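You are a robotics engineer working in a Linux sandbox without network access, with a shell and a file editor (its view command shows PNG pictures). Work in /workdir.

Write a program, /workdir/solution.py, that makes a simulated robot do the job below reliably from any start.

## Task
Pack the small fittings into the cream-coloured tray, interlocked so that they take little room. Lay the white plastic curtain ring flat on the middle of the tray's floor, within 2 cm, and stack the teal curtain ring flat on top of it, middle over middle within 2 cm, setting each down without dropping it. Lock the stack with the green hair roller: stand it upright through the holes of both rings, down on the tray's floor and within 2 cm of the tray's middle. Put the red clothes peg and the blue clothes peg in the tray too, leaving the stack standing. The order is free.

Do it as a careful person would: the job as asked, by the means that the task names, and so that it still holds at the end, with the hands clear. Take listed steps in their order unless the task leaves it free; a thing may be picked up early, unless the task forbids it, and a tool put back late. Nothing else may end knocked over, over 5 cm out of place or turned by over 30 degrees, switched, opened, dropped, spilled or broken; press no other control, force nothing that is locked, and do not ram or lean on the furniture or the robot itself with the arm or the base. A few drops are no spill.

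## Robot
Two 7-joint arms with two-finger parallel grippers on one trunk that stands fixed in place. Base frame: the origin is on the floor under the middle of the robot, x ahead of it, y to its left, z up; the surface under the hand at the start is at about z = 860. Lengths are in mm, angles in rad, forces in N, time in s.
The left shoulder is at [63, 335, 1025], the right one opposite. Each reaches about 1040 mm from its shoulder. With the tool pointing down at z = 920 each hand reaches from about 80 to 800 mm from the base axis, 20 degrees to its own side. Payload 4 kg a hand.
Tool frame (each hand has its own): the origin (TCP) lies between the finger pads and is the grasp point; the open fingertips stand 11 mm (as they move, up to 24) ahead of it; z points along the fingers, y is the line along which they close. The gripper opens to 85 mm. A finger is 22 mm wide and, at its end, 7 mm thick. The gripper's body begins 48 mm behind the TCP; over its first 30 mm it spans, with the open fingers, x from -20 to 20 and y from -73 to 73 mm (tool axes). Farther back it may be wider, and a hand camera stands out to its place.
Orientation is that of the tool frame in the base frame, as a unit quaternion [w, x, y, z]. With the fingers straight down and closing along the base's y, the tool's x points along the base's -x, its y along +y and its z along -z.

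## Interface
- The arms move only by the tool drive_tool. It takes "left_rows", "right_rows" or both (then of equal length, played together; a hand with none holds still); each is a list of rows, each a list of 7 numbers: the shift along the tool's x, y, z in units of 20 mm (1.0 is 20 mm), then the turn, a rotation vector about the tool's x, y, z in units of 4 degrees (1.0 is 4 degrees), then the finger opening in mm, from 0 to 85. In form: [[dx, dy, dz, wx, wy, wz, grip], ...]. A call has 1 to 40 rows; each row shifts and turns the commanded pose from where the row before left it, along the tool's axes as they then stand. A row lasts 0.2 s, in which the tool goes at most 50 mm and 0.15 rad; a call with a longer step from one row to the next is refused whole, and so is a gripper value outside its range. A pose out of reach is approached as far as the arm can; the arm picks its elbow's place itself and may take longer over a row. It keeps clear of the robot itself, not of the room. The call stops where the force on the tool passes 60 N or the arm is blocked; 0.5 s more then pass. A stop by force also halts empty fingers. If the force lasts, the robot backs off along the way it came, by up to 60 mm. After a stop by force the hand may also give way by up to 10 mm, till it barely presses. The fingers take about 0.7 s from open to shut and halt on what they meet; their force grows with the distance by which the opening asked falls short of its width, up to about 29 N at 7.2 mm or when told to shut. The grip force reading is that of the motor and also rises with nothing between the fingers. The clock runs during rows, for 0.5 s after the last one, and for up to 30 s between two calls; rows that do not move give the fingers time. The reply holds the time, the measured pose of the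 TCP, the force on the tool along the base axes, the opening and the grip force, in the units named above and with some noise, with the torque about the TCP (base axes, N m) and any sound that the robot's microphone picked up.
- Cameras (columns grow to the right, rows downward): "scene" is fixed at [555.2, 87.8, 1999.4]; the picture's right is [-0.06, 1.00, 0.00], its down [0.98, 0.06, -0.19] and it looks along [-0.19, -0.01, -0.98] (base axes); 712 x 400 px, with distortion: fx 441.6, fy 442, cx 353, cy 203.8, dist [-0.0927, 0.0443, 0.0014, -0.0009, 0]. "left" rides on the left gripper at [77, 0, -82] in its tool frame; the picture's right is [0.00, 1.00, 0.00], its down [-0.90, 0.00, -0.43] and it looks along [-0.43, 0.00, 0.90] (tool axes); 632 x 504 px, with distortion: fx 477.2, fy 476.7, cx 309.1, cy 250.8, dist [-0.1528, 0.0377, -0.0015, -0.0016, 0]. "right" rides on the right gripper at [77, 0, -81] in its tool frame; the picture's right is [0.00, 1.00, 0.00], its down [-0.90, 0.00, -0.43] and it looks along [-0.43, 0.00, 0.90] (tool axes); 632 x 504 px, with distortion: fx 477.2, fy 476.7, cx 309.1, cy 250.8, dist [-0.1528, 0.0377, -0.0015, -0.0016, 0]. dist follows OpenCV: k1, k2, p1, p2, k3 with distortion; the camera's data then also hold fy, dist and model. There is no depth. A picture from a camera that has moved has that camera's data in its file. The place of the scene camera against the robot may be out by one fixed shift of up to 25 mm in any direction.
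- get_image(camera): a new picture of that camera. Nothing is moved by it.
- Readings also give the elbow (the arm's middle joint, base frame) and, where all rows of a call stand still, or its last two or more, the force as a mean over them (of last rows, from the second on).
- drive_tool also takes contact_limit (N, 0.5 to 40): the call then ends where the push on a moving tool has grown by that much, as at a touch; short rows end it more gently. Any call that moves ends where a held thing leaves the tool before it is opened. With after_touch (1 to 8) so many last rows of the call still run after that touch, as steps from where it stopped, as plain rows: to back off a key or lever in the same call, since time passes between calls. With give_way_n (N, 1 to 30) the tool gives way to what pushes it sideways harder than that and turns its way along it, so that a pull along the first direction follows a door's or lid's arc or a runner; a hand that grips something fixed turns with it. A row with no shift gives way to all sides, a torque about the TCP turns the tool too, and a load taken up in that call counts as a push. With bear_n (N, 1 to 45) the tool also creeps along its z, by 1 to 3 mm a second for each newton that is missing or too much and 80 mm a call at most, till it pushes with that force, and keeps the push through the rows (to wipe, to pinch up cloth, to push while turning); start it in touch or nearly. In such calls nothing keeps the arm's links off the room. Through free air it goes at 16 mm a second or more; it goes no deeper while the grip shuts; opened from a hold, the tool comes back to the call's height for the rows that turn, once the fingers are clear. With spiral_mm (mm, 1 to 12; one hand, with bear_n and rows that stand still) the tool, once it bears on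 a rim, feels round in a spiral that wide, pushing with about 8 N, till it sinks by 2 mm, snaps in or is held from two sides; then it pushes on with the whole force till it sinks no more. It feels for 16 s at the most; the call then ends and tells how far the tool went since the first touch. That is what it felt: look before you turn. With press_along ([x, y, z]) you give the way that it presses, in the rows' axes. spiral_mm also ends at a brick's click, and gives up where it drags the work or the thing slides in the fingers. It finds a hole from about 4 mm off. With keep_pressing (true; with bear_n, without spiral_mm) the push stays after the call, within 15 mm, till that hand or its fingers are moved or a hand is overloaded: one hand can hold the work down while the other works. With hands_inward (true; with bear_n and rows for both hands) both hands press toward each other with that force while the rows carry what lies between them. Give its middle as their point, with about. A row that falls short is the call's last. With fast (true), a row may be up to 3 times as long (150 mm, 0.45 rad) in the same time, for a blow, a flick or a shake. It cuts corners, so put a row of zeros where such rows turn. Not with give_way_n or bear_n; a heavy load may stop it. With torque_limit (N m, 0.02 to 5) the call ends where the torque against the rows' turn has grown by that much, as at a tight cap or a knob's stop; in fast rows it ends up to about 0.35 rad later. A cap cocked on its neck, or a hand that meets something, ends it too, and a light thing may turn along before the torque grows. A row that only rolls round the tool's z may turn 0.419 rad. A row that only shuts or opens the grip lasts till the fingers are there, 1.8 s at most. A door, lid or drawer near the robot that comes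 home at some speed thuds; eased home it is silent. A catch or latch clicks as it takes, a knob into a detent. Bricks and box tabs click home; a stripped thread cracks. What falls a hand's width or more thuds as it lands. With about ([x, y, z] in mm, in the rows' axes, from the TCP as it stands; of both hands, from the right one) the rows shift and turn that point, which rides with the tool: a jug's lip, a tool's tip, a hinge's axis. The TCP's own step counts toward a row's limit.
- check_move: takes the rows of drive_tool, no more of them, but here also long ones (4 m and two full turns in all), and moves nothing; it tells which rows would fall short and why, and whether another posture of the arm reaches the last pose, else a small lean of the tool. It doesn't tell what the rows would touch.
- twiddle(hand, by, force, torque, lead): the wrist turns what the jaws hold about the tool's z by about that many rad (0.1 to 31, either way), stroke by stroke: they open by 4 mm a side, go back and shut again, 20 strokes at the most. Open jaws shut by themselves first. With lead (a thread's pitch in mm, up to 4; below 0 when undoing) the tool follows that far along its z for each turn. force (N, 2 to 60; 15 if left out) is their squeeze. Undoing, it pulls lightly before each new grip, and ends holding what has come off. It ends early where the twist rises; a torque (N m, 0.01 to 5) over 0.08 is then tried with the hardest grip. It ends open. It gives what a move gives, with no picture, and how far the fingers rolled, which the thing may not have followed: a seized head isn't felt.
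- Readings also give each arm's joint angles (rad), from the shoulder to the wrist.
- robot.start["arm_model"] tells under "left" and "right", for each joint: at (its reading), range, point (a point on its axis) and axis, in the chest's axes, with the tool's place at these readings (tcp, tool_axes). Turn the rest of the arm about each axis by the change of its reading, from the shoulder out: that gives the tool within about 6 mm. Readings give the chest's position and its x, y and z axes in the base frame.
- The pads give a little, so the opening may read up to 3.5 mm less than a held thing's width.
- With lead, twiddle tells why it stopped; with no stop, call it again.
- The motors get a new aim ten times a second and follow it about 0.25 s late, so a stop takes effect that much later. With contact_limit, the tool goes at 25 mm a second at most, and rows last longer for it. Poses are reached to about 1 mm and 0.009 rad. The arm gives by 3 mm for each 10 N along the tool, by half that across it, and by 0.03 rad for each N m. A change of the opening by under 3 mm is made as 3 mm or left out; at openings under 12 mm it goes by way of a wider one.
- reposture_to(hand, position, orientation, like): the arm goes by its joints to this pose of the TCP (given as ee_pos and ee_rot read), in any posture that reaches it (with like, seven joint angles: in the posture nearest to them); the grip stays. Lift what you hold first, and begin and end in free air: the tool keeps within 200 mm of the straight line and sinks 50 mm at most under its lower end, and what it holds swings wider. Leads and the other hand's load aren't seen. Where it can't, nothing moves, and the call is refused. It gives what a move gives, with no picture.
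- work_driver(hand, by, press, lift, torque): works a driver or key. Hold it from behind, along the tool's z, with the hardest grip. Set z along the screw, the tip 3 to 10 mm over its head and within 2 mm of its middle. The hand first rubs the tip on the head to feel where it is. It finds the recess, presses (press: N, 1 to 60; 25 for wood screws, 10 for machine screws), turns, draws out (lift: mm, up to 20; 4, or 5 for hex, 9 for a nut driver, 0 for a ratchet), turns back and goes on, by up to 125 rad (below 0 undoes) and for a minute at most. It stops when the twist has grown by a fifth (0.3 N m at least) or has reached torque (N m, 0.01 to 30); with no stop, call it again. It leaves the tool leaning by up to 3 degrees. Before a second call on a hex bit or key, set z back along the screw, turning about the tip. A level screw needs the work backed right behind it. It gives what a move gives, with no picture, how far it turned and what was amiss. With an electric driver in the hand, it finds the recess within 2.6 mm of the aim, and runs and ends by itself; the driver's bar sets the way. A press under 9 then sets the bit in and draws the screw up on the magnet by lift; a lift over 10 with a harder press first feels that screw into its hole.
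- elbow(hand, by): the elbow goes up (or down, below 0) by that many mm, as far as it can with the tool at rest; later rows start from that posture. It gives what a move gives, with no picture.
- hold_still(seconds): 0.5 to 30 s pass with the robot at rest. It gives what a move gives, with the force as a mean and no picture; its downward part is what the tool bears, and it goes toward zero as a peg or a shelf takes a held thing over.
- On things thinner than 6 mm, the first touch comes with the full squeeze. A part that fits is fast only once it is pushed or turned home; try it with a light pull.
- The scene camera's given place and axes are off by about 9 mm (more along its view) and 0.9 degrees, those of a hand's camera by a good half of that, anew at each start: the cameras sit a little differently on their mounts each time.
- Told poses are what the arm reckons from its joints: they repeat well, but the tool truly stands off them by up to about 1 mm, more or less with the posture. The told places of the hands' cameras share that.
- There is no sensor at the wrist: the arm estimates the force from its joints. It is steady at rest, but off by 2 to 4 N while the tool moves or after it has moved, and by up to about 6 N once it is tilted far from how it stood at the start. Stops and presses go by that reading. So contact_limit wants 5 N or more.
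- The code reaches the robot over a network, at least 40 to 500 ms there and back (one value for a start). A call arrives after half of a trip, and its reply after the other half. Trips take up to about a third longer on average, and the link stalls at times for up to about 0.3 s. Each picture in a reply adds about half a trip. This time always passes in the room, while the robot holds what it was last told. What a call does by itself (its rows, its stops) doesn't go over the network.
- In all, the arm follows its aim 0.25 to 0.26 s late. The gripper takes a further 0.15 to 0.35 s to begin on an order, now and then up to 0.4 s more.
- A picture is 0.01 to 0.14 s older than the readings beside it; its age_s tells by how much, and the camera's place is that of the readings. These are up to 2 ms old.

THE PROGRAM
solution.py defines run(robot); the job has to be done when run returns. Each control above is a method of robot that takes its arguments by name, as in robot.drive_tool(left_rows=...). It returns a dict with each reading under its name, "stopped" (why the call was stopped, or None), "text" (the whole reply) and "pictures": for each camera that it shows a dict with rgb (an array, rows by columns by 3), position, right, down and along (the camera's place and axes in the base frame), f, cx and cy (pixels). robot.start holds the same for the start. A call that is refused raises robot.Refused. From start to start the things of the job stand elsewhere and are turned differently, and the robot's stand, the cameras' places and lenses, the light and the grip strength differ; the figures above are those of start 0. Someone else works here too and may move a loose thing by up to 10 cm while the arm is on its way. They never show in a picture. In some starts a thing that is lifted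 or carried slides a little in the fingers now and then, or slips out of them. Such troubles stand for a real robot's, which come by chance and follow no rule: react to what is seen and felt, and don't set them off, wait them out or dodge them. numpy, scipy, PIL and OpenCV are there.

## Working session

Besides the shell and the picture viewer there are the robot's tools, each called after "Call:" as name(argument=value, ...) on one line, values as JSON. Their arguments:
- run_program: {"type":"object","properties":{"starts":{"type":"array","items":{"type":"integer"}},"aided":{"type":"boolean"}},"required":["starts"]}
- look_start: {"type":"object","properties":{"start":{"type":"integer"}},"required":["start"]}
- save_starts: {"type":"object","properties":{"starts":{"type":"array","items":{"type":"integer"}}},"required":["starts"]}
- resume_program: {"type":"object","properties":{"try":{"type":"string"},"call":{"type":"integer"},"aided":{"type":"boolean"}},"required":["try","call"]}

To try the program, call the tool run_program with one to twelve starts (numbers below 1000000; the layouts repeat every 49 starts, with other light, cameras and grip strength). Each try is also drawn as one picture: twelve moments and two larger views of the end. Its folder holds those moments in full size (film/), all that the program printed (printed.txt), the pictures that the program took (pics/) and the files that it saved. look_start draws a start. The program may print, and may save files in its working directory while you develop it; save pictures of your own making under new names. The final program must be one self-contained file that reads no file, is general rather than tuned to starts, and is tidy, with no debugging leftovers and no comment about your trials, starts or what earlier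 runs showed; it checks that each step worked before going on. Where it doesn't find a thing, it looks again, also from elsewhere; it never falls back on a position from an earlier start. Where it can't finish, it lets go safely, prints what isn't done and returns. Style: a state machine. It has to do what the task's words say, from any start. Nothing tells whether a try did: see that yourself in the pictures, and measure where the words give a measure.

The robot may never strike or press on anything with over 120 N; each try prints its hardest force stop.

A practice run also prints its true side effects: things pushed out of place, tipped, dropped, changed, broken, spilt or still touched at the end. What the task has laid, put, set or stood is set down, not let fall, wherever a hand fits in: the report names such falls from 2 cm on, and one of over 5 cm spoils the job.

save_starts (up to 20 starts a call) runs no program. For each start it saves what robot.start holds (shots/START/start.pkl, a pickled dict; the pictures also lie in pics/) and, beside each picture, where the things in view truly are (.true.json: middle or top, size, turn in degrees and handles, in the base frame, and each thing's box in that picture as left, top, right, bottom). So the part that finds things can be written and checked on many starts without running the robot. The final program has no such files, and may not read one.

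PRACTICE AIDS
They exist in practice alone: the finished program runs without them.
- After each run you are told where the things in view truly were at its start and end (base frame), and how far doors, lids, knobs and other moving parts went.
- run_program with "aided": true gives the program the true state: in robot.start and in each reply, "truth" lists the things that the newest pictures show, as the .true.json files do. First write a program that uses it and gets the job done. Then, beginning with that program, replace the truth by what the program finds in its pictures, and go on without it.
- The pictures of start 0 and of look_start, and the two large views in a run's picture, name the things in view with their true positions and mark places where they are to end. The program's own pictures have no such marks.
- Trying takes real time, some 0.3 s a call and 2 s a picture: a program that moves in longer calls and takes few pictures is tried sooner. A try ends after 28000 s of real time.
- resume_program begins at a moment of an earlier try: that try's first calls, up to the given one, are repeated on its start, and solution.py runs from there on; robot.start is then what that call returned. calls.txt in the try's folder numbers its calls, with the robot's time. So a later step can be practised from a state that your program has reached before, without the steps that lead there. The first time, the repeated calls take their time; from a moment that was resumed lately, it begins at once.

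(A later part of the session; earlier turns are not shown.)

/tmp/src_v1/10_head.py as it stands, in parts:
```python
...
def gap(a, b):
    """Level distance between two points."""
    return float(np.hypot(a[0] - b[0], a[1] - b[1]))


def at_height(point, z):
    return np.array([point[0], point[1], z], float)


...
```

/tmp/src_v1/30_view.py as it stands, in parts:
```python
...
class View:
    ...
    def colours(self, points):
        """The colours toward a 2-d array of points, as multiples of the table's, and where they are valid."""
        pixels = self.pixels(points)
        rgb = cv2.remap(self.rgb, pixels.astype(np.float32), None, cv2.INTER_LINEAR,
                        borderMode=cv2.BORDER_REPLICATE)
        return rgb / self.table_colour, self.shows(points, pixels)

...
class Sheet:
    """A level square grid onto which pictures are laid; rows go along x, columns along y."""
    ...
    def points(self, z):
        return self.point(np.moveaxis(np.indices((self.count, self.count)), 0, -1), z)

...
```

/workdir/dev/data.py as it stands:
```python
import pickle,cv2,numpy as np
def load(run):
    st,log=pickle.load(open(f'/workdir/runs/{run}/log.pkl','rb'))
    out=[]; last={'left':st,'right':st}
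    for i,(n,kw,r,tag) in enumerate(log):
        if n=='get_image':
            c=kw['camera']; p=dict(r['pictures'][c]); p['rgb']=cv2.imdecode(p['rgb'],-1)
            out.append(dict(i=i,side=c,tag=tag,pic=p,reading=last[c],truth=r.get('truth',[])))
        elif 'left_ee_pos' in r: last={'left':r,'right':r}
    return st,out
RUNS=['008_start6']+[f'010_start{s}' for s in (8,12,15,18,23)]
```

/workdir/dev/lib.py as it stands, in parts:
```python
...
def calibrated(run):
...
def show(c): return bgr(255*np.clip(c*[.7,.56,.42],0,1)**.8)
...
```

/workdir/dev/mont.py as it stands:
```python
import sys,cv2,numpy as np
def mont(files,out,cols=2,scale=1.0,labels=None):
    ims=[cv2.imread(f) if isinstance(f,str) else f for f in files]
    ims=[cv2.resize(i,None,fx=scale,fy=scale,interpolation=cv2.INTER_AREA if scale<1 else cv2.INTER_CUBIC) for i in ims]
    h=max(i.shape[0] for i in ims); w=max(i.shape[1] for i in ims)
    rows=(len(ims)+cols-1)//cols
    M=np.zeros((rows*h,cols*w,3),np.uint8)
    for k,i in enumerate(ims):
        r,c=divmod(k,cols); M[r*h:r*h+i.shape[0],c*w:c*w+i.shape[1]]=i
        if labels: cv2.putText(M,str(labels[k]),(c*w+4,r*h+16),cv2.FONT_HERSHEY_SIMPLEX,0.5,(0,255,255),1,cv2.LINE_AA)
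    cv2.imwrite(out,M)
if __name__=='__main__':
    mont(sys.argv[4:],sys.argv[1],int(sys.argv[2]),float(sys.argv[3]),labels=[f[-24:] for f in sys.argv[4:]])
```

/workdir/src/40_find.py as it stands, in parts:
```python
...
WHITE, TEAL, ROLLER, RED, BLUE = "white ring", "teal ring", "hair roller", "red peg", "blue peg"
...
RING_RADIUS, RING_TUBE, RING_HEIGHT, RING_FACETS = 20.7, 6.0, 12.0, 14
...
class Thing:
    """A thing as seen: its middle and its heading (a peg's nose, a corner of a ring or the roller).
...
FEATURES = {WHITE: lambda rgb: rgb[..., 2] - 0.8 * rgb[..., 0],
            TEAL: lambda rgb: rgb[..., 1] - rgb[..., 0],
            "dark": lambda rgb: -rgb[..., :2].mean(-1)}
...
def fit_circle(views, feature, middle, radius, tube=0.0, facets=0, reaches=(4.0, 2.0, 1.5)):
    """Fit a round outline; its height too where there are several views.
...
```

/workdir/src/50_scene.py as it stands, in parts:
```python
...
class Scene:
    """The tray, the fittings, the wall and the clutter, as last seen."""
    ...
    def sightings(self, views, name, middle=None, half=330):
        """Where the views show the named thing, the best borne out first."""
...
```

```bash
cd /workdir; cat src/50_scene.py src/60_hand.py
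```

```text
# ---------------------------------------------------------------- what is known of the table

TABLE_FRONT = 180.0           # nothing lies nearer to the robot than this
TAPERED = 0.97                # a peg's least score when it shows its taper


def hand_blocks(opening):
    """The hand as blocks in the tool's frame: least x, most x, half width along y, front z, back z."""
    tip, half = tip_lead(opening), opening / 2
    return np.array([[-11, 11, half + 7.5, tip, tip - 7],                   # fingertips
                     [-12, 12, half + 14, tip - 7, tip - 42],               # fingers
                     [-20, 20, half + 30, tip - 43, tip - 58],              # knuckles
                     [-20, 20, min(max(half + 40, 60), 73), tip - 58, -78],
                     [-46, 46, 73, -78, -230],                              # body and wrist
                     [40, 115, 65, -60, -135],                              # camera
                     [-85, 85, 85, -250, -360]])                            # last arm joint


def is_long(thing):
    return thing.name in PEGS or (thing.name == ROLLER and thing.fallen)


def skin(thing):
    """Points on the top of a thing."""
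    if thing.name == "tray":
        edge = np.linspace(-1, 1, 50)
        square = np.concatenate([np.c_[edge, np.full(50, side)] for side in (-1, 1)])
        level = np.concatenate([np.r_[square, square[:, ::-1]] * (TRAY_HALF + wall) for wall in (-3, 3)])
        return at_height(thing.at, TRAY_RIM) + level @ heading(np.array([thing.yaw, thing.yaw + 90]))
    if is_long(thing):
        length, tail, nose = long_shape(thing.name)
        level = [(along * length, side * np.interp(along, (-0.5, 0.5), (tail, nose)))
                 for along, side in product(np.linspace(-0.5, 0.5, 17), (-1, 0, 1))]
        top = thing.at + UP * (12 if thing.name == ROLLER else PEG_HEIGHT / 2)
        return top + np.array(level) @ heading(np.array([thing.yaw, thing.yaw + 90]))
    radius, height = (14, ROLLER_HEIGHT) if thing.name == ROLLER else (27, RING_HEIGHT)
    return thing.at + UP * height / 2 + np.concatenate([r * heading(ANGLES[::6]) for r in (radius, radius / 2)])


def thinned(points, cell=3.0):
    return points[np.unique(np.rint(points / cell).astype(int), axis=0, return_index=True)[1]]


class Scene:
    """The tray, the fittings, the wall and the clutter, as last seen."""

    def __init__(self):
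        self.tray, self.things, self.wall = None, {}, None
        self.missing = set(TINTS)           # never seen, or no longer where last seen
        self.dropped = set()                # these may lie any way up
        self.refuted = []                   # sightings that a closer look did not bear out
        self.clutter, self.bare = np.empty((0, 3)), np.empty((0, 3))

    def note(self, thing):
        self.things[thing.name] = thing
        self.missing.discard(thing.name)

    def in_tray(self, points, inset=0.0):
        return (np.abs((points - self.tray.at) @ turn(self.tray.yaw))[..., :2] < TRAY_HALF - inset).all(-1)

    def ground(self, point):
        return TRAY_FLOOR if self.tray and self.in_tray(point) else TABLE

    def sightings(self, views, name, middle=None, half=330):
        """Where the views show the named thing, the best borne out first."""
        least = TAPERED if name in PEGS and (middle is None or name not in self.dropped) else 0.0
        found = [thing for view in views
                 for thing in spot(view, name, view.spot() if middle is None else middle, half,
                                   TABLE if middle is None else self.ground(middle))
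                 if thing.at[0] > TABLE_FRONT and thing.score > least]

        def doubt(thing):
            refuted = sum(other.name == name and gap(thing.at, other.at) < 25 for other in self.refuted)
            support = sum(other.score for other in found if gap(thing.at, other.at) < 10)
            return refuted if middle is None else 0, thing.fallen, -thing.score - 0.2 * min(support, 3 * thing.score)

        return sorted(found, key=doubt)

    def identify(self, views, name, middle):
        """The named thing as measured in views taken a little apart; None if they don't show it."""
        found, known = self.sightings(views, name, middle, 170), self.things.get(name)
        for thing in found[:6]:
            if known and known.exact and not is_long(thing) and gap(thing.at, known.at) < 10:
                thing = replace(known, at=at_height(thing.at, known.at[2]), fallen=False)
            if not is_long(thing) and (exact := measure(views, thing)):
                return exact
            same = [other for other in found if gap(thing.at, other.at) < 6]
            mean = replace(thing, at=np.mean([other.at for other in same], axis=0))
            if len(same) > 1 and is_long(thing):
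                return mean
            if len(same) > 1 and name in RINGS and self.in_tray(thing.at, 20):
                return replace(mean, fallen=True)
        return None

    def covered(self, name):
        """Whether something that is packed later lies over the place where this thing was."""
        tops = [skin(self.things[other]) for other in ORDER[ORDER.index(name) + 1:] if other not in self.missing]
        return any(cKDTree(top[:, :2]).query(skin(self.things[name])[:, :2])[0].min() < 6 for top in tops)

    def map_clutter(self, views, middle):
        """Renew what is known of the other things round a point."""
        raised, bare = relief(views, middle)
        known = np.concatenate([skin(self.tray), *(skin(thing) for name, thing in self.things.items()
                                                   if name not in self.missing)])
        distance, nearest = cKDTree(known[:, :2]).query(raised[:, :2])
        raised = raised[((distance > 9) | (raised[:, 2] > known[nearest, 2] + 25)) & ~self.in_tray(raised, -8)]
        renewed = np.all([view.shows(self.clutter) for view in views], axis=0) & \
            (np.abs(views[0].onto(self.clutter, TABLE) - middle)[:, :2] < 160).all(1)
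        self.clutter = thinned(np.r_[self.clutter[~renewed], raised])
        self.bare = thinned(np.r_[self.bare, bare * [1, 1, 0]], 10.0)

    def obstacles(self, but=()):
        """Points in all that stands on the table."""
        tops = np.concatenate([self.clutter, skin(self.tray),
                               *(skin(thing) for name, thing in self.things.items() if name not in but)])
        tall = tops[tops[:, 2] > TABLE + 100]
        points = np.concatenate([tops - UP * z for z in range(0, 90, 15)] + [tall + UP * z for z in (40, 80, 120)])
        return thinned(points[points[:, 2] > TABLE])

    def free_spots(self, shoulder, but):
        """Places that were seen bare all round, those with most room and in easiest reach first."""
        grid = np.array(list(product(range(280, 500, 40), range(-440, 480, 40), [TABLE])))
        bare = cKDTree(self.bare[:, :2]).query_ball_point(grid[:, :2], 50, return_length=True)
        room = cKDTree(self.obstacles(but)[:, :2]).query(grid[:, :2])[0]
        cost = np.abs(np.linalg.norm((grid - shoulder)[:, :2], axis=1) - 380) - 2 * np.minimum(room, 170)
        free = (bare > 55) & (room > 60) & ~self.in_tray(grid) & (grid[:, 1] > self.wall + 200)
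        return grid[free][np.argsort(cost[free])[:8]]

    def room(self, pose, opening, obstacles):
        """The least distance from the hand to the obstacles and the wall."""
        x0, x1, half, front, back = hand_blocks(opening).T[..., None]
        local = (obstacles - pose.at) @ pose.axes
        x, y, z = local[(np.abs(local[:, :2]) < 140).all(1) & (local[:, 2] < 50)].T
        outside = np.array([np.maximum(x0 - x, x - x1), np.abs(y) - half, np.maximum(z - front, back - z)])
        distance = np.linalg.norm(np.maximum(outside, 0), axis=0) + np.minimum(outside.max(0), 0)
        a, b, c = pose.axes[1]
        rightmost = pose.at[1] + (np.minimum(a * x0, a * x1) - abs(b) * half + np.minimum(c * front, c * back)).min()
        return min(distance.min(initial=np.inf), rightmost - self.wall)


# ---------------------------------------------------------------- hands and grasps

CRUISE = TABLE + 260          # an empty hand clears everything on the table at this height
CARRY = TABLE + 90            # a carried thing's underside clears all low things at this height
STEREO_BASE = 30.0
CAMERA = np.array([77.0, 0.0, -82.0])   # in the tool's frame
LEANS = [(0, 0)] + [(sign * pitch, 0) for pitch in (10, 20, 28) for sign in (1, -1)]
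SIDE_LEANS = [(0, sign * roll) for roll in (7, 14) for sign in (1, -1)]
SLANT = 55.0                  # the lean at which a lying roller is taken to be stood up


@dataclass(frozen=True)
class Grasp:
    """A tool pose at a thing, the opening for it and the room that it leaves."""
    thing: Thing
    pose: Pose
    opening: float
    room: float = 0.0

    @property
    def hover(self):
        return self.pose.shifted(UP * max(CARRY - underside(self.thing), 40))

    def moved(self, at, yaw):
        """The same grasp with the thing standing elsewhere."""
        spin = yaw - self.thing.yaw
        pose = replace(self.pose, at=at + turn(spin) @ (self.pose.at - self.thing.at), yaw=self.pose.yaw + spin)
        return replace(self, thing=replace(self.thing, at=at, yaw=yaw), pose=pose)

    def stood_up(self):
        """The same grasp with a lying roller swung onto the end that the fingers point to."""
        pose = replace(self.pose, pitch=self.pose.pitch - 90)
        middle = at_height(self.thing.at, underside(self.thing) + ROLLER_HEIGHT / 2)
        pose = replace(pose, at=middle + pose.axes @ self.pose.axes.T @ (self.pose.at - self.thing.at))
        return replace(self, thing=replace(self.thing, at=middle, fallen=False), pose=pose)


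@dataclass(frozen=True)
class Grip:
    """How a kind of thing is held."""
    height: float       # of the thing
    width: float        # between the pads
    widths: tuple       # the least and the most that a good grip reads
    openings: tuple     # on the way down, the best first
    tips: float = 2.0   # height of the fingertips over its underside
    ahead: float = 0.0  # from its middle along its heading


def grip_of(thing):
    if thing.name in PEGS:
        return Grip(PEG_HEIGHT, 12.5, (8.0, 16.0), (30, 23), ahead=13.0)
    if thing.name in RINGS:
        return Grip(RING_HEIGHT, 54.0, (43.0, 56.0), (72, 64)) if thing.fallen else \
            Grip(RING_HEIGHT, 46.8, (44.0, 47.9), (64, 56))
    return Grip(24.2, 28.0, (22.0, 30.0), (46, 38), 2.5, 12.0) if thing.fallen else \
        Grip(ROLLER_HEIGHT, 24.2, (22.0, 24.9), (42, 35), 40.0)


def underside(thing):
    return thing.at[2] - grip_of(thing).height / 2


def grasp_at(thing, yaw, lean, opening):
    """The grasp with this heading and lean whose lowest finger corner is at the proper height."""
    grip, pose = grip_of(thing), Pose(thing.at, yaw, *lean)
    x, y, z = pose.axes.T
    tips = underside(thing) + grip.tips + 11 * abs(x[2]) + (opening / 2 + 7) * abs(y[2])
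    middle = at_height(thing.at + grip.ahead * heading(thing.yaw), underside(thing) + (grip.tips + grip.height) / 2)
    return Grasp(thing, replace(pose, at=middle + z * ((tips - middle[2]) / z[2] - tip_lead(grip.width))), opening)


class Hand(Arm):
    """An arm with its camera, which finds its way about the scene."""

    def __init__(self, robot, side, scene):
        super().__init__(robot, side)
        self.scene = scene
        self.outward = 1 if side == "left" else -1
        self.mount, self.table_colour = np.zeros(6), np.ones(3, np.float32)
        self.calibrated = False

    def look(self):
        picture = self.robot.get_image(camera=self.side)["pictures"][self.side]
        return View(picture, self.pose, self.width, self.mount, self.table_colour)

    def calibrate(self, views):
        mount, agreeing = find_mount(views)
        self.calibrated = agreeing >= 40
        self.mount = mount if self.calibrated else np.zeros(6)
        self.table_colour = find_table_colour(views)
        for view in views:
            view.remount(self.mount)
            view.table_colour = self.table_colour

    def post(self, x, y, yaw):
        """A pose at cruising height, given as for the left hand and mirrored for the right."""
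        return Pose(np.array([x, y * self.outward, CRUISE]), yaw * self.outward)

    def unfold(self):
        """Leave the starting posture, whose elbow may lie near the wall, by way of the table's middle."""
        at = self.post(430, 100, 0).at if self.side == "right" else self.post(340, 330, 0).at
        twist = 180 + 135 * np.sign(self.twist_sign * self.joints[6])
        self.go(Pose(at, bearing(at - self.shoulder) + twist), grip=OPEN)
        self.straighten()

    def inside(self, pose, z):
        """A pose near this one at which the hand can turn freely, off the wall and the table's back."""
        line = at_height(pose.at - self.shoulder, 0)
        at = at_height(self.shoulder + unit(line) * np.clip(np.linalg.norm(line), 300, 470 if z < CRUISE else 560), z)
        if self.scene.wall is not None:
            at[1] = max(at[1], self.scene.wall + 150)
        if z < CRUISE:
            at[0] = min(at[0], 500)
        swing = wrap(bearing(at - self.shoulder) - bearing(line))
        twist = np.clip(self.twist(pose) - swing, TWIST_MARGIN, 360 - TWIST_MARGIN)
        lean = (pose.pitch, pose.roll) if z < CRUISE else (0.0, 0.0)
        return Pose(at, bearing(at - self.shoulder) + twist, *lean)

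    def clear_way(self, start, goal, opening, obstacles, least=8.0):
        return all(self.reaches(pose) and self.scene.room(pose, opening, obstacles) > least
                   for pose in self.path(start, goal, 30.0))

    def travel(self, goal):
        """Bring the empty hand somewhere, over everything on the table."""
        if self.aim.at[2] < CARRY:
            self.go(self.aim.raised_to(CARRY + 15))
        self.go(self.inside(self.aim, CRUISE), self.inside(goal, CRUISE), grip=OPEN)
        self.straighten()
        self.go(goal)

    def shift(self, goal):
        """Bring the empty hand to a pose nearby, directly if the way is clear."""
        if gap(self.aim.at, goal.at) < 130 and abs(self.twist(goal) - self.twist(self.aim)) < 130 and \
                self.clear_way(self.aim, goal, OPEN, self.scene.obstacles()):
            self.go(goal, grip=OPEN)
        else:
            self.travel(goal)

    def carry(self, goal):
        """Bring a held thing somewhere low over the table's front, where nothing tall stands."""
        z = max(self.aim.at[2], goal.at[2])
        self.go(self.inside(self.aim, z), self.inside(goal, z), goal, step=30.0)

    def park(self):
        rest = self.post(260, 420, 180)
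        if np.linalg.norm(self.aim.at - rest.at) > 10:
            self.travel(rest)

    def scan(self, point, variant=0):
        """Three views of a point from above, a little apart."""
        options = []
        for twist, back in product((35, 60, 90, 135, 180, 225, 270, 300, 325), range(50, 260, 30)):
            yaw = bearing(point - self.shoulder) + twist
            first = Pose(at_height(point, CRUISE) - back * heading(yaw), yaw)
            poses = [first.shifted(STEREO_BASE * way) for way in (0, heading(yaw + 90), -heading(yaw))]
            if all(self.reaches(p) and self.scene.room(p, OPEN, np.empty((0, 3))) > 25 for p in poses):
                options.append((back + 0.15 * abs(wrap(twist - self.twist(self.aim) - 130 * variant)), poses))
        if not options:
            raise Trouble(f"the {self.side} hand can't get a view of the place")
        poses = min(options, key=lambda option: option[0])[1]
        self.travel(poses[0])
        views = [self.look()]
        for pose in poses[1:]:
            self.go(pose)
            views.append(self.look())
        return views

    def feel_down(self, goal, step):
        """Go down to a pose; returns whether something bore the hand up before it got there.

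        The force is only an estimate, so a touch counts once it comes twice at one height."""
        last = np.inf
        while self.go(goal, step=step, touch=TOUCH):
            if last - self.aim.at[2] < 1.5:
                return True
            last, step = self.aim.at[2], min(step, 1.5)
        return False

    def settle(self, goal, within=0.45):
        """Bring the hand very near a level place, though its joints stick and jump."""
        self.go(goal)
        for _ in range(2):
            error = at_height(goal.at - self.pose.at, 0)
            if np.linalg.norm(error) < within:
                break
            self.go(self.aim.shifted(error))
```

```bash
cd /workdir; cat src/70_job.py
```

```text
# ---------------------------------------------------------------- the job

PEG_PLACE = 56.0              # from the tray's middle toward its ends
SURVEYS = ([(360, 380, 90), (440, 380, 90), (480, 300, 180), (430, 60, 90), (480, 230, 15)],
           [(300, 120, 180), (300, 400, 150), (540, 400, 60), (540, 90, 0), (450, 200, 270)])
MOST_SURVEYS, MOST_SEARCHES, MOST_TRIES, MOST_TROUBLES = 12, 3, 9, 25


class State(Enum):
    UNFOLD = auto()
    SURVEY = auto()
    CHECK = auto()
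    CHOOSE = auto()
    INSPECT = auto()
    GRASP = auto()
    PLACE = auto()
    SQUARE = auto()
    INSERT = auto()
    STAND_UP = auto()
    PUT_ASIDE = auto()
    RECOVER = auto()
    FINISH = auto()
    DONE = auto()


class Packer:
    """The state machine: each state is the method of its name, and returns the next state."""

    def __init__(self, robot):
        self.scene = Scene()
        self.hands = [Hand(robot, side, self.scene) for side in ("left", "right")]
        self.hand = self.hands[0]
        self.name = None                    # the thing in work
        self.in_the_way = False             # it has to leave the tray before the packing goes on
        self.held = None                    # its grasp, as it was made
        self.laid = set()                   # the things that were set down in the tray
        self.felt = []                      # headings and widths of the grips on the roller
        self.failed = []                    # tool poses that did not work
        self.squared = False
        self.tries, self.searches = dict.fromkeys(ORDER, 0), dict.fromkeys(ORDER, 0)
        self.surveys = self.troubles = 0

    def run(self):
        state = State.UNFOLD
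        while state is not State.DONE:
            try:
                debug(state.name, self.name)
                state = getattr(self, state.name.lower())()
            except Trouble as trouble:
                debug("trouble", trouble)
                print(f"{state.name.lower()}, {self.name or 'at the outset'}: {trouble}")
                self.troubles += 1
                state = State.DONE if self.troubles > MOST_TROUBLES + 3 else \
                    State.FINISH if self.troubles >= MOST_TROUBLES or state is State.FINISH else State.RECOVER
        left = [name for name in ORDER if not self.packed(name)]
        print("Not done: " + ", ".join(left) if left else "Done: the stack is locked and both pegs are in the tray.")

    # What is done, and where things belong.

    def packed(self, name):
        scene, things = self.scene, self.scene.things
        if scene.tray is None or name in scene.missing or things[name].fallen:
            return False
        thing = things[name]
        if name in PEGS:
            clear = min(gap(point, scene.tray.at) for point in skin(thing)) > 41 or self.packed(WHITE)
            return bool(scene.in_tray(skin(thing)).all() and clear)
        level = underside(thing) - TRAY_FLOOR
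        if name == WHITE:
            return gap(thing.at, scene.tray.at) < (15 if TEAL in self.laid else 7) and abs(level) < 6
        if name == TEAL:
            return self.packed(WHITE) and gap(thing.at, things[WHITE].at) < 6 and abs(level - RING_HEIGHT) < 6
        return self.packed(TEAL) and gap(thing.at, things[TEAL].at) < 5 and abs(level) < 6

    def places(self, thing):
        """The middles and headings with which a thing can be packed."""
        scene, tray = self.scene, self.scene.tray
        lift = UP * grip_of(thing).height / 2
        if thing.name in PEGS:
            ends = [tray.at + lift + side * PEG_PLACE * heading(tray.yaw + 90) for side in (1, -1)]
            others = [point for name in PEGS if name != thing.name and name in scene.things
                      for point in skin(scene.things[name])]
            free = max(ends, key=lambda end: min((gap(end, point) for point in others), default=0))
            ends = [end for end in ends if end is free or all(gap(end, point) > 60 for point in others)]
            return [(end, tray.yaw + spin) for end in ends for spin in (0, 180)]
        if thing.name == WHITE:
            return [(tray.at + lift, yaw) for yaw in range(0, 360, 20)]
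        below = scene.things[WHITE if thing.name == TEAL else TEAL]
        level = TRAY_FLOOR + (RING_HEIGHT if thing.name == TEAL else 0)
        return [(at_height(below.at, level) + lift, below.yaw + spin) for spin in range(0, 360, 60)]

    def places_aside(self, thing):
        """The middles and headings with which a thing can be laid on the table."""
        spots = list(self.scene.free_spots(self.hand.shoulder, but=(thing.name,)))
        if not thing.fallen and not self.scene.in_tray(thing.at):
            spots.append(at_height(thing.at, TABLE))
        return [(at + UP * grip_of(thing).height / 2, thing.yaw + spin) for at in spots for spin in range(0, 360, 30)]

    # Planning.

    def best(self, options, obstacles, follow_up=lambda grasp: True):
        """Of (grasp, cost) pairs, the one that leaves room and suits the arm best; None if there is none."""
        hand, rated = self.hand, []
        for grasp, cost in options:
            if hand.reaches(grasp.pose) and hand.reaches(grasp.hover):
                room = min(self.scene.room(grasp.pose, grasp.opening, obstacles),
                           self.scene.room(grasp.hover, OPEN, obstacles))
                cost += 3 * max(10 - room, 0) + 10 * max(2 - room, 0)
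                cost += 0.02 * abs(hand.twist(grasp.pose) - hand.twist(hand.aim))
                cost += 15 * sum(gap(pose.at, grasp.pose.at) < 15 and abs(wrap(pose.yaw - grasp.pose.yaw)) < 20
                                 for pose in self.failed)
                rated.append((cost, replace(grasp, room=room)))
        rated.sort(key=lambda pair: pair[0])
        return next((grasp for _, grasp in rated if grasp.room > -5 and follow_up(grasp)), None)

    def plan_placing(self, grasp, places, obstacles, follow_up=lambda grasp: True):
        release = grip_of(grasp.thing).width + 9
        return self.best([(replace(grasp.moved(at, yaw), opening=release), 0) for at, yaw in places],
                         obstacles, follow_up)

    def plan_standing_up(self, roller, obstacles):
        """A slanted grasp of a lying roller that leaves room to swing it upright where it is."""
        hand = self.hand

        def can_swing(grasp):
            stood = grasp.stood_up()
            ways = [(hand.inside(grasp.hover, CRUISE), grasp.hover), (grasp.hover, stood.hover),
                    (stood.hover, stood.pose), (stood.hover, hand.inside(stood.hover, CRUISE))]
            return grasp.room > 8 and all(hand.clear_way(*way, OPEN, obstacles) for way in ways)

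        ends = [replace(roller, yaw=roller.yaw + spin) for spin in (0, 180)]
        options = [(grasp_at(end, end.yaw, (SLANT, 0), grip_of(end).openings[0]), 0) for end in ends]
        return None if self.scene.in_tray(roller.at, -30) else self.best(options, obstacles, can_swing)

    def plan_grasp(self, thing):
        """The best grasp from which the thing can be brought where it has to go."""
        hand, openings = self.hand, grip_of(thing).openings
        obstacles = self.scene.obstacles(but=(thing.name,))
        if is_long(thing):
            if thing.fallen and (slanted := self.plan_standing_up(thing, obstacles)):
                return slanted
            turns = [(replace(thing, yaw=thing.yaw + skew), spin, abs(skew))
                     for skew in (0, 15, -15) for spin in (0, 180)]
        else:
            turned = replace(thing, yaw=self.roller_corner(thing)) if thing.name == ROLLER else thing
            turns = [(turned, spin, 0) for spin in range(0, 360, 20 if thing.fallen else 60)]
        leans = LEANS + (SIDE_LEANS if thing.name in PEGS else [])
        options = [(grasp_at(turned, turned.yaw + spin, lean, opening),
                    cost + 0.5 * abs(lean[0]) + abs(lean[1]) + 0.4 * (openings[0] - opening))
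                   for (turned, spin, cost), lean, opening in product(turns, leans, openings)]
        places = self.places_aside(thing) if self.in_the_way or thing.fallen else self.places(thing)
        at_places = self.scene.obstacles(but=(thing.name, *RINGS))

        def can_go_on(grasp):
            ways_out = (hand.inside(grasp.hover, z) for z in (grasp.hover.at[2], CRUISE))
            return all(hand.clear_way(grasp.hover, way, OPEN, obstacles, min(grasp.room - 1, 8)) for way in ways_out) \
                and self.plan_placing(grasp, places, at_places)

        grasp = self.best(options, obstacles, can_go_on)
        if grasp is None:
            raise Trouble("no grasp leaves room for the hand")
        return grasp

    def roller_corner(self, roller):
        """The roller is six-sided to the touch: the heading of a corner that fits the widths felt."""
        corners = np.arange(0.0, 60.0, 0.75)
        misfits = 0.007 * wrap(corners, 7.5) ** 2
        for age, (spin, width) in enumerate(reversed(self.felt)):
            off_flat = np.abs(wrap(spin - corners, 60))
            misfits += 0.7 ** age * (28 * np.cos(np.radians(30 - off_flat)) - width) ** 2
        return roller.yaw + corners[misfits.argmin()]

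    def use_hand_for(self, *points):
        """Take the hand that has the shortest reach to make, and put the other out of its way."""
        def stretch(hand):
            reaches = [gap(point, hand.shoulder) for point in points]
            return max(reaches) + 0.3 * reaches[0]

        self.hand, other = sorted(self.hands, key=stretch)
        other.park()

    # Steps that the states share.

    def renew(self, views, middle, names):
        """Renew the named things from a scan; those that have left the place count as missing."""
        scene = self.scene
        for name in reversed(names):
            seen = scene.identify(views, name, middle)
            known = None if name in scene.missing else scene.things[name]
            stayed = seen and known and gap(seen.at, known.at) < 8
            if known and scene.covered(name) and (seen is None or seen.fallen or (stayed and name == WHITE)):
                continue
            if seen:
                scene.note(replace(seen, at=at_height(seen.at, known.at[2])) if stayed and name in self.laid else seen)
            elif known and gap(known.at, middle) < 100:
                scene.missing.add(name)
                scene.refuted.append(known)

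    def levelled(self, thing):
        """The thing at the nearest height at which things can lie there."""
        ground = self.scene.ground(thing.at)
        off = min((ground + step - underside(thing) for step in (0, RING_HEIGHT, 2 * RING_HEIGHT)), key=abs)
        return replace(thing, at=thing.at + UP * off)

    def look_closely(self, thing):
        """Measure a thing that lies near its known place from where the hand is; None if it isn't there."""
        thing, view = self.levelled(thing), self.hand.look()
        found = [other for other in spot(view, thing.name, thing.at, 70, underside(thing))
                 if gap(other.at, thing.at) < 15 and not other.fallen]
        if thing.name in PEGS:
            return found[0] if found else None
        return measure([view], replace(thing, at=found[0].at) if found else thing)

    def hover_over(self):
        """Come over the thing and measure it there, till the grasp planned stands; None if it is gone."""
        hand, things = self.hand, self.scene.things
        grasp = self.plan_grasp(self.levelled(things[self.name]))
        for _ in range(4):
            hand.shift(grasp.hover)
            seen = None if grasp.thing.fallen else self.look_closely(things[self.name])
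            if seen is None:
                return grasp if grasp.thing.fallen or self.tries[self.name] % 3 == 0 else None
            things[self.name] = seen
            last, grasp = grasp, self.plan_grasp(seen)
            if gap(last.pose.at, grasp.pose.at) < 8 and abs(wrap(last.pose.yaw - grasp.pose.yaw)) < 10:
                return grasp
        hand.shift(grasp.hover)
        return grasp

    def holding(self):
        return self.held is not None and self.hand.width > 0.5 * grip_of(self.held.thing).width

    def keep_holding(self):
        if not self.holding():
            raise Trouble("it is no longer in the hand")

    def let_go(self, grasp):
        hand = self.hand
        hand.set_grip(grasp.opening)
        self.held = None
        hand.go(hand.aim.raised_to(max(grasp.hover.at[2], hand.aim.at[2] + 30)), step=15.0)

    def set_down(self, placing):
        """Lower the held thing till it bears, and only then open."""
        hand, pose = self.hand, placing.pose
        self.failed.append(pose)
        if not hand.feel_down(pose.shifted(UP * 12), 5.0):
            hand.settle(pose.shifted(UP * 10), 0.6)
            if not hand.feel_down(hand.aim.raised_to(pose.at[2] - 16), 1.5):
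                raise Trouble("nothing bears it")
        high = hand.pose.at[2] - pose.at[2]
        debug("set down", high, hand.width)
        if high > (20 if placing.thing.fallen or placing.thing.name == ROLLER else 10):
            raise Trouble("it came to rest too high")
        self.keep_holding()
        self.failed.pop()
        self.scene.note(placing.thing)
        self.let_go(placing)

    def carry_to(self, places, follow_up=lambda placing: True):
        placing = self.plan_placing(self.held, places, self.scene.obstacles(but=(self.name, *RINGS)), follow_up)
        if placing is None:
            raise Trouble("there is no room to set it down")
        debug("placing", placing)
        self.hand.carry(placing.hover)
        self.keep_holding()
        return placing

    def aim_at_ring(self, name, placing, side=0.0):
        """Measure the ring that the held thing goes onto from just beyond it; returns the new aim and the view."""
        ring, above = self.levelled(self.scene.things[name]), placing.pose.shifted(UP * 60)
        camera, sight = above.at + above.axes @ CAMERA, above.axes @ [-0.22, side, 1.0]
        self.hand.go(above.shifted(ring.at - camera - sight * (ring.at - camera)[2] / sight[2]))
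        self.keep_holding()
        view = self.hand.look()
        seen = measure([view], ring)
        if seen is None:
            raise Trouble(f"the {name} is not where it was")
        self.scene.note(seen)
        debug("aim", seen.at - ring.at, wrap(seen.yaw - ring.yaw, 60))
        yaw = placing.thing.yaw + wrap(seen.yaw - placing.thing.yaw, 60)
        return placing.moved(at_height(seen.at, placing.thing.at[2]), yaw), view

    def aim_roller(self, placing):
        """Measure the stack and the roller's seat in the fingers; returns the placing and the tool's pose for it."""
        held = self.held
        foot, axes = (held.thing.at - UP * ROLLER_HEIGHT / 2 - held.pose.at) @ held.pose.axes, held.pose.axes.T
        for side in (0.0, 0.2, -0.2):
            placing, view = self.aim_at_ring(TEAL, placing, side)
            if seat := locate_held_roller(view, foot, axes):
                debug("foot", seat[0] - foot)
                foot, axes = seat
                break
        tilt = np.degrees(np.arcsin((placing.pose.axes @ axes)[:, 2] @ heading(placing.pose.yaw)))
        pose = replace(placing.pose, pitch=placing.pose.pitch - (tilt if abs(tilt) > 1.5 else 0))
        return placing, replace(pose, at=at_height(placing.thing.at, TRAY_FLOOR) - pose.axes @ foot)

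    def feel_through(self, pose, spread):
        """Feel the roller down through both holes; while it stands on a ring, try the likeliest place left."""
        hand, offsets = self.hand, Sheet((0, 0), 5, 0.2).points(0.0)

        def near(offset, reach):
            return np.exp(-0.5 * ((offsets - at_height(offset, 0)) ** 2).sum(-1) / reach ** 2)

        chances, level, tries = near((0, 0), spread), 2 * RING_HEIGHT + 2, 8
        hand.go(pose.shifted(UP * 60))
        while tries:
            best = offsets.reshape(-1, 3)[blur(chances, 3.0).argmax()]
            hand.settle(pose.shifted(best + UP * (level + 3)))
            hand.feel_down(hand.aim.raised_to(pose.at[2] - 8), 1.5)
            self.keep_holding()
            last, touched = level, hand.pose.at - pose.at
            level, tries = touched[2], tries - 1
            debug("try", best[:2], touched)
            if level < RING_HEIGHT / 2:
                return True
            if level < 1.5 * RING_HEIGHT < last:
                chances, tries = near(touched, spread + 0.4), 14
            chances *= 1 - 0.95 * near(touched, 0.65)
            hand.go(hand.aim.shifted(UP * 3))
        return False

    # The states.

    def unfold(self):
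        for hand in self.hands:
            hand.unfold()
            hand.park()
        return State.SURVEY

    def survey(self):
        """Look over the whole table for what is missing, each time from other places."""
        scene, views = self.scene, []
        if self.surveys >= MOST_SURVEYS:
            return State.FINISH
        posts = SURVEYS[self.surveys % 2]
        self.surveys += 1
        for hand in self.hands:
            hand.park()
        for self.hand in self.hands:
            hand, own = self.hand, []
            for post in posts:
                hand.go(hand.post(*post))
                hand.straighten()
                own.append(hand.look())
            hand.park()
            if not hand.calibrated:
                hand.calibrate(own)
            if scene.wall is None and hand.side == "right" and posts is SURVEYS[0]:
                scene.wall = find_wall(*own[:2])
            views += own
        scene.tray = find_tray(views, (420, 0), 430) or scene.tray
        for name in list(scene.missing):
            if found := scene.sightings(views, name):
                scene.note(found[0])
        debug("wall", scene.wall, scene.tray, *scene.things.values())
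        calibrated = all(hand.calibrated for hand in self.hands) or self.surveys > 2
        return State.CHECK if scene.tray and scene.wall and calibrated else State.SURVEY

    def check(self):
        """See where the tray stands now and what lies in it."""
        scene = self.scene
        if gap(scene.tray.at, self.hand.shoulder) > 560 or not self.name:
            self.use_hand_for(scene.tray.at)
        for variant in range(3):
            aimed = scene.tray.at
            views = self.hand.scan(aimed, variant)
            tray = find_tray(views, aimed, 260)
            scene.tray = tray or scene.tray
            if tray and gap(tray.at, aimed) < 25 and tray.score > 0.7:
                break
        if tray is None:
            return State.SURVEY
        self.renew(views, tray.at, ORDER)
        scene.map_clutter(views, tray.at)
        debug("tray", tray, *(t for t in scene.things.values() if scene.in_tray(t.at)), scene.missing)
        return State.CHOOSE

    def choose(self):
        """Take the first thing that is still to be set down in its place, or what lies in its way."""
        scene = self.scene
        for name in ORDER:
            if self.packed(name) and (name in self.laid or self.tries[name] >= 4):
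                continue
            if self.tries[name] >= MOST_TRIES or (name in scene.missing and self.searches[name] >= MOST_SEARCHES):
                if name in PEGS:
                    continue
                break
            strays = [other for other in (ROLLER, TEAL) if ORDER.index(other) > ORDER.index(name)
                      and other not in scene.missing and self.tries[other] < MOST_TRIES
                      and scene.in_tray(scene.things[other].at) and not self.packed(other)]
            if not strays and name not in scene.missing and scene.covered(name):
                if name in PEGS:
                    continue
                break
            self.name, self.in_the_way = (strays + [name])[0], bool(strays)
            if self.name in scene.missing:
                self.searches[name] += 1
                return State.SURVEY
            if self.name == ROLLER and not (self.squared or self.in_the_way or scene.things[ROLLER].fallen):
                return State.SQUARE
            self.tries[self.name] += 1
            return State.INSPECT
        return State.FINISH

    def inspect(self):
        """Look at the thing and at what stands round it."""
        scene = self.scene
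        for _ in range(3):
            aimed = scene.things[self.name].at
            self.use_hand_for(aimed, scene.tray.at)
            views = self.hand.scan(aimed, self.tries[self.name] - 1)
            self.renew(views, aimed, [self.name])
            if self.name in scene.missing:
                return State.CHOOSE
            if gap(scene.things[self.name].at, aimed) < 30:
                scene.map_clutter(views, aimed)
                self.felt = []
                return State.GRASP
        raise Trouble("it is somewhere else at each look")

    def grasp(self):
        hand, scene = self.hand, self.scene
        grasp = self.hover_over()
        if grasp is None:
            return State.CHOOSE
        debug("grasp", grasp)
        hand.go(grasp.hover, grip=grasp.opening)
        hand.set_grip(grasp.opening)
        self.failed.append(grasp.pose)
        if hand.feel_down(grasp.pose, 5.0) and hand.aim.at[2] > grasp.pose.at[2] + 2.5:
            if hand.aim.at[2] > grasp.pose.at[2] + 16 or not scene.in_tray(grasp.thing.at):
                raise Trouble("the fingers met something on the way down")
            hand.go(hand.aim.shifted(UP * 3))
        width, (least, most) = hand.set_grip(0), grip_of(grasp.thing).widths
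        debug("width", width)
        if not least < width < most:
            self.let_go(grasp)
            if self.name == ROLLER and most <= width < 29 and len(self.felt) < 6:
                self.felt.append((grasp.pose.yaw - scene.things[ROLLER].yaw, width))
                self.failed.pop()
                return State.GRASP
            scene.note(replace(scene.things[self.name], exact=False))
            raise Trouble(f"the grip reads {width:.1f} mm")
        self.failed.pop()
        tool = hand.pose
        across = tool.axes[:, 1]
        centred = grasp.thing.at + at_height(across, 0) * ((tool.at - grasp.pose.at) @ across)
        self.held = replace(grasp, thing=replace(grasp.thing, at=centred), pose=replace(grasp.pose, at=tool.at))
        self.laid.discard(self.name)
        self.squared = self.squared and self.name not in RINGS
        hand.go(self.held.hover, step=15.0)
        self.keep_holding()
        if grasp.pose.pitch == SLANT:
            return State.STAND_UP
        if self.in_the_way or grasp.thing.fallen:
            return State.PUT_ASIDE
        return State.INSERT if self.name == ROLLER else State.PLACE

    def place(self):
        placing = self.carry_to(self.places(self.held.thing))
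        if self.name == TEAL:
            placing, _ = self.aim_at_ring(WHITE, placing)
            self.hand.go(placing.pose.shifted(UP * 50))
        self.set_down(placing)
        self.laid.add(self.name)
        return State.CHECK

    def square(self):
        """Pinch both rings at once across each pair of flats, so that their holes line up."""
        scene, hand = self.scene, self.hand
        white, teal = scene.things[WHITE], scene.things[TEAL]
        stack = replace(teal, at=at_height((white.at + teal.at) / 2, TRAY_FLOOR + RING_HEIGHT / 2))
        first = bearing(teal.at - white.at) + 90
        first += wrap(stack.yaw - first, 60)
        obstacles = scene.obstacles(but=RINGS)
        self.squared = True
        for spin in (0, 60, 120):
            pinch = self.best([(grasp_at(stack, first + spin + half_turn, lean, opening),
                                0.5 * abs(lean[0]) + 2 * (60 - opening))
                               for half_turn, lean, opening in product((0, 180), LEANS, (60, 55))], obstacles)
            if pinch is None or pinch.room < 0:
                continue
            hand.shift(pinch.hover)
            hand.set_grip(pinch.opening)
            if hand.feel_down(pinch.pose, 5.0) and hand.aim.at[2] > pinch.pose.at[2] + 2.5:
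                hand.go(pinch.hover, step=15.0)
                continue
            hand.set_grip(0)
            debug("pinch", hand.width, hand.pose.at - pinch.pose.at, pinch.room)
            self.let_go(pinch)
            for ring in (white, teal):
                scene.note(replace(ring, at=at_height(stack.at, ring.at[2]), yaw=stack.yaw))
        return State.CHECK

    def insert(self):
        hand = self.hand
        placing = self.carry_to(self.places(self.held.thing))
        for spread in (0.8, 1.2, 1.7, 2.4):
            placing, pose = self.aim_roller(placing)
            if self.feel_through(pose, spread):
                self.scene.note(placing.thing)
                self.laid.add(ROLLER)
                self.let_go(placing)
                return State.CHECK
            hand.go(hand.aim.raised_to(pose.at[2] + 60), step=10.0)
        self.squared = False
        raise Trouble("it does not go through the rings")

    def stand_up(self):
        """Swing the roller, which was taken at a slant, upright and stand it where it lay."""
        self.held = self.held.stood_up()
        self.hand.go(self.held.hover)
        self.keep_holding()
        self.set_down(self.held)
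        return State.CHOOSE

    def put_aside(self):
        """Lay the held thing on the table; a lying roller so that it can be stood up there."""
        thing = self.held.thing
        obstacles = self.scene.obstacles(but=(self.name,))
        placing = self.carry_to(self.places_aside(thing), lambda laying: thing.name != ROLLER or not thing.fallen
                                or self.plan_standing_up(laying.thing, obstacles))
        self.set_down(placing)
        return State.CHECK

    def recover(self):
        """Get rid of what is still held, or note where it was lost, and look again."""
        hand, held = self.hand, self.held
        if held:
            hand.set_grip(0)
            still_held = self.holding()
            hand.go(hand.aim.raised_to(max(held.hover.at[2], hand.aim.at[2])), step=15.0)
            if still_held:
                return State.PUT_ASIDE
            self.scene.note(replace(held.thing, at=at_height(hand.aim.at, held.thing.at[2])))
            self.scene.dropped.add(self.name)
            self.held = None
        return State.CHECK if self.scene.tray and self.scene.wall else State.SURVEY

    def finish(self):
        """Set down whatever is still held right where the hand is, and take both hands away."""
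        hand = self.hand
        if self.holding():
            hand.feel_down(hand.aim.raised_to(TABLE), 3.0)
            self.let_go(self.held)
        for hand in self.hands:
            hand.park()
        return State.DONE


def run(robot):
    Packer(robot).run()
```

```bash
cd /workdir; ls dev; cat dev/lib.py dev/sets.py dev/idtest.py dev/dbg.sh dev/py
```

```text
base.py
build.sh
cam.py
collect.py
crops.py
data.py
dbg.sh
idtest.py
lg.py
lib.py
mont.py
mounts.pkl
py
rec.py
replay.py
sets.py
summ.py
t.py
import glob,sys,time,pickle
sys.path.insert(0,'/workdir/dev')
for _f in sorted(glob.glob('/workdir/src/*.py')): exec(compile(open(_f).read(),_f,'exec'))
from data import load,RUNS
from mont import mont
def tool(r,side):
    w,x,y,z=r[side+'_ee_rot']; return Pose.of(r[side+'_ee_pos'],Rotation.from_quat([x,y,z,w]).as_matrix())
def view(d,mount=np.zeros(6),col=np.ones(3,'f4')): return View(d['pic'],tool(d['reading'],d['side']),d['reading'][d['side']+'_width'],mount,col)
def calibrated(run):
    import os
    st,o=load(run); f=f'/workdir/runs/{run}/cal.pkl'
    if not os.path.exists(f):
        C={}
        for side in ('left','right'):
            V=[view(d) for d in o if d['side']==side][:4 if run<'011' else 5]
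            C[side]=(find_mount(V)[0],find_table_colour(V))
        pickle.dump(C,open(f,'wb'))
    C=pickle.load(open(f,'rb'))
    for d in o: d['view']=view(d,*C[d['side']])
    return o
def show(c): return bgr(255*np.clip(c*[.7,.56,.42],0,1)**.8)
def bgr(a): return np.clip(a,0,255).astype('u1')[...,::-1].copy()
np.set_printoptions(precision=2,suppress=True,linewidth=170)
def debug(*a): pass

from replay import replay
def cloud_picture(v,pts,middle,half=200):
    sh=Sheet(middle,half,1.0); im,ok=v.colours(sh.points(860)); im=show(im*(.6+.4*ok[...,None]))
    pts=pts[np.argsort(pts[:,2])]; c=np.rint(sh.cells(pts)).astype(int)
    for (i,j),z in zip(c,pts[:,2]): cv2.circle(im,(int(j),int(i)),1,cv2.applyColorMap(np.uint8([[np.clip((z-860)*2.55,0,255)]]),cv2.COLORMAP_JET)[0,0].tolist(),-1)
    return im
def raw(v,gamma=.75): return bgr(255*(np.maximum(v.rgb-8,0)/255)**gamma)
"""ring crops with truth from aided runs -> /tmp/rings.pkl"""
from lib import *
import os
def aided_runs(): return RUNS+sorted(r for r in os.listdir('/workdir/runs') if r>='012' and os.path.exists(f'/workdir/runs/{r}/log.pkl') and os.path.exists(f'/workdir/runs/{r}/AIDED'))
def ring_cases(run):
    for d in calibrated(run):
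        v=d['view']
        if v.opening<80: continue
        T=[t for t in d['truth'] if t['name']=='curtain ring' and 'centre' in t and t['tilt']<3]
        R=[t for t in d['truth'] if 'roller' in t['name'] and 'centre' in t]
        for t in T:
            c=np.array(t['centre'])
            if any(u is not t and gap(u['centre'],c)<50 and u['centre'][2]>c[2] for u in T+R): continue
            if not v.shows(c+30*heading(ANGLES)).all() or gap(c,v.at)>230: continue
            rgb,_=v.colours((c+UP*5+21*heading(ANGLES))[None]); name=TEAL if np.median(tints(rgb)[0])>.28 else WHITE
            yield d,name,c,t['yaw']
"""identify() on every recorded scan against the truth"""
from sets import *
from collections import Counter
import sys
def scans(o):
    for a,b,c in zip(o,o[1:],o[2:]):
        va,vb,vc=a['view'],b['view'],c['view']
        if a['side']==b['side']==c['side'] and abs(gap(va.tool.at,vb.tool.at)-30)<3 and abs(gap(va.tool.at,vc.tool.at)-30)<3 and va.tool.at[2]>1100: yield a,[va,vb,vc]
KIND={WHITE:'curtain ring',TEAL:'curtain ring',RED:'clothes peg',BLUE:'clothes peg',ROLLER:'hair roller'}
for run in sys.argv[1:]:
    seen=set(); E={k:[] for k in ORDER}
    for d,V in scans(calibrated(run)):
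        T=[t for t in d['truth'] if 'centre' in t]; mid=V[0].tool.at+60*heading(V[0].tool.yaw)
        key=(d['side'],round(V[0].tool.yaw/20),str([t['centre'] for t in T if gap(t['centre'],mid)<120]))
        if key in seen: continue
        seen.add(key)
        sc=Scene(); tr=[t for t in T if t['name']=='sorting tray']
        sc.tray=Thing('tray',at_height(tr[0]['centre'],864),tr[0]['yaw']) if tr else Thing('tray',np.array([0,2000,864.]))
        got={n:sc.identify(V,n,mid) for n in ORDER}; used=[]
        for n,g in got.items():
            if not g: continue
            t=min([t for t in T if t['name']==KIND[n]],key=lambda t:np.linalg.norm(g.at-t['centre']),default=None)
            e=g.at-t['centre'] if t else np.array([99,99,99]); used.append(t)
            dy=wrap(g.yaw-t['yaw'],{ROLLER:22.5,WHITE:60,TEAL:60}.get(n,360)) if t else 0
            if np.linalg.norm(e[:2])>7 or abs(e[2])>6 or g.fallen or (abs(dy)>4 and n!=ROLLER): print(run,d['i'],'ODD',n,g.at.round(),e.round(1),round(dy),g.fallen,round(g.score,2))
            else: E[n].append([*e,dy])
        for t in T:
            c=np.array(t['centre'])
            if t['name'] in KIND.values() and gap(c,mid)<110 and not any(t is u for u in used) and not any(u['name'] in KIND.values() and gap(u['centre'],c)<10 and u['centre'][2]>c[2]+5 and u['name']=='curtain ring' for u in T): print(run,d['i'],'MISS',t['name'],c)
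    print(run,' '.join(f"{n[:4]}:{len(e)} z{np.abs(np.array(e)[:,2]).max():.1f} a{np.abs(np.array(e)[:,3]).max():.1f}" for n,e in E.items() if e))
#!/bin/bash
# compact view of a run's debug log
grep -v -E '^\[[0-9]+\] (CHOOSE|CHECK|INSPECT|GRASP|PLACE|UNFOLD) ' /workdir/runs/$1/debug.txt | sed -e 's/ \+/ /g; s/\[ /[/g; s/ \]/]/g; s/ peg//g; s/ ring//g; s/hair //g; s/<tray [^>]*> //; s/ s[0-9]\.[0-9]*>/>/g' | cut -c1-${2:-200}
#!/bin/bash
PYTHONPATH=/workdir/dev:$PYTHONPATH exec python3 "$@"
```

```bash
cd /workdir; cat > dev/t.py <<'EOF'
from sets import *
ims=[]
for run,i in (('012_start6',132),('012_start12',417)):
    o=calibrated(run); k=[n for n,d in enumerate(o) if d['i']==i][0]; V=[d['view'] for d in o[k:k+3]]
    T=[t for t in o[k]['truth'] if 'centre' in t and t['name']=='curtain ring']
    print([(t['centre'],t['tilt']) for t in T])
    sc=Scene(); tr=[t for t in o[k]['truth'] if t['name']=='sorting tray']; sc.tray=Thing('tray',at_height(tr[0]['centre'],864),tr[0]['yaw'])
    f=sc.sightings(V,WHITE,sc.tray.at,170); print([(t.at,round(t.score,2)) for t in f])
    for r in ((7.0,),(7.,4.),(7.,4.,2.),(7.0,4.0,2.0,1.5)):
        print(r,fit_circle(V,FEATURES[WHITE],f[0].at,RING_RADIUS,RING_TUBE,RING_FACETS,r))
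    c=min(T,key=lambda t:gap(t['centre'],f[0].at))['centre']
    print('from truth',fit_circle(V,FEATURES[WHITE],np.array(c),RING_RADIUS,RING_TUBE,RING_FACETS,(2.,1.5)))
    for v in V:
        sh=Sheet(c,50,.4); rgb,ok=v.colours(sh.points(870)); ims.append(show(rgb))
    for v in V[:1]:
        rgb,ok=v.colours(sh.points(870)); ft=FEATURES[WHITE](rgb); ims.append(cv2.cvtColor(np.uint8(255*(ft-ft.min())/np.ptp(ft)),cv2.COLOR_GRAY2BGR))
cv2.imwrite('view/a.png',np.vstack([np.hstack(ims[:4]),np.hstack(ims[4:])]))
EOF
dev/py dev/t.py
```

```text
[([447.0, -43.0, 870.0], 0), ([672.0, 77.0, 866.0], 0)]Traceback (most recent call last):
  File "/workdir/dev/t.py", line 7, in <module>
    sc=Scene(); tr=[t for t in o[k]['truth'] if t['name']=='sorting tray']; sc.tray=Thing('tray',at_height(tr[0]['centre'],864),tr[0]['yaw'])
                                                                                                           ~~~~~^^^^^^^^^^
KeyError: 'centre'
```

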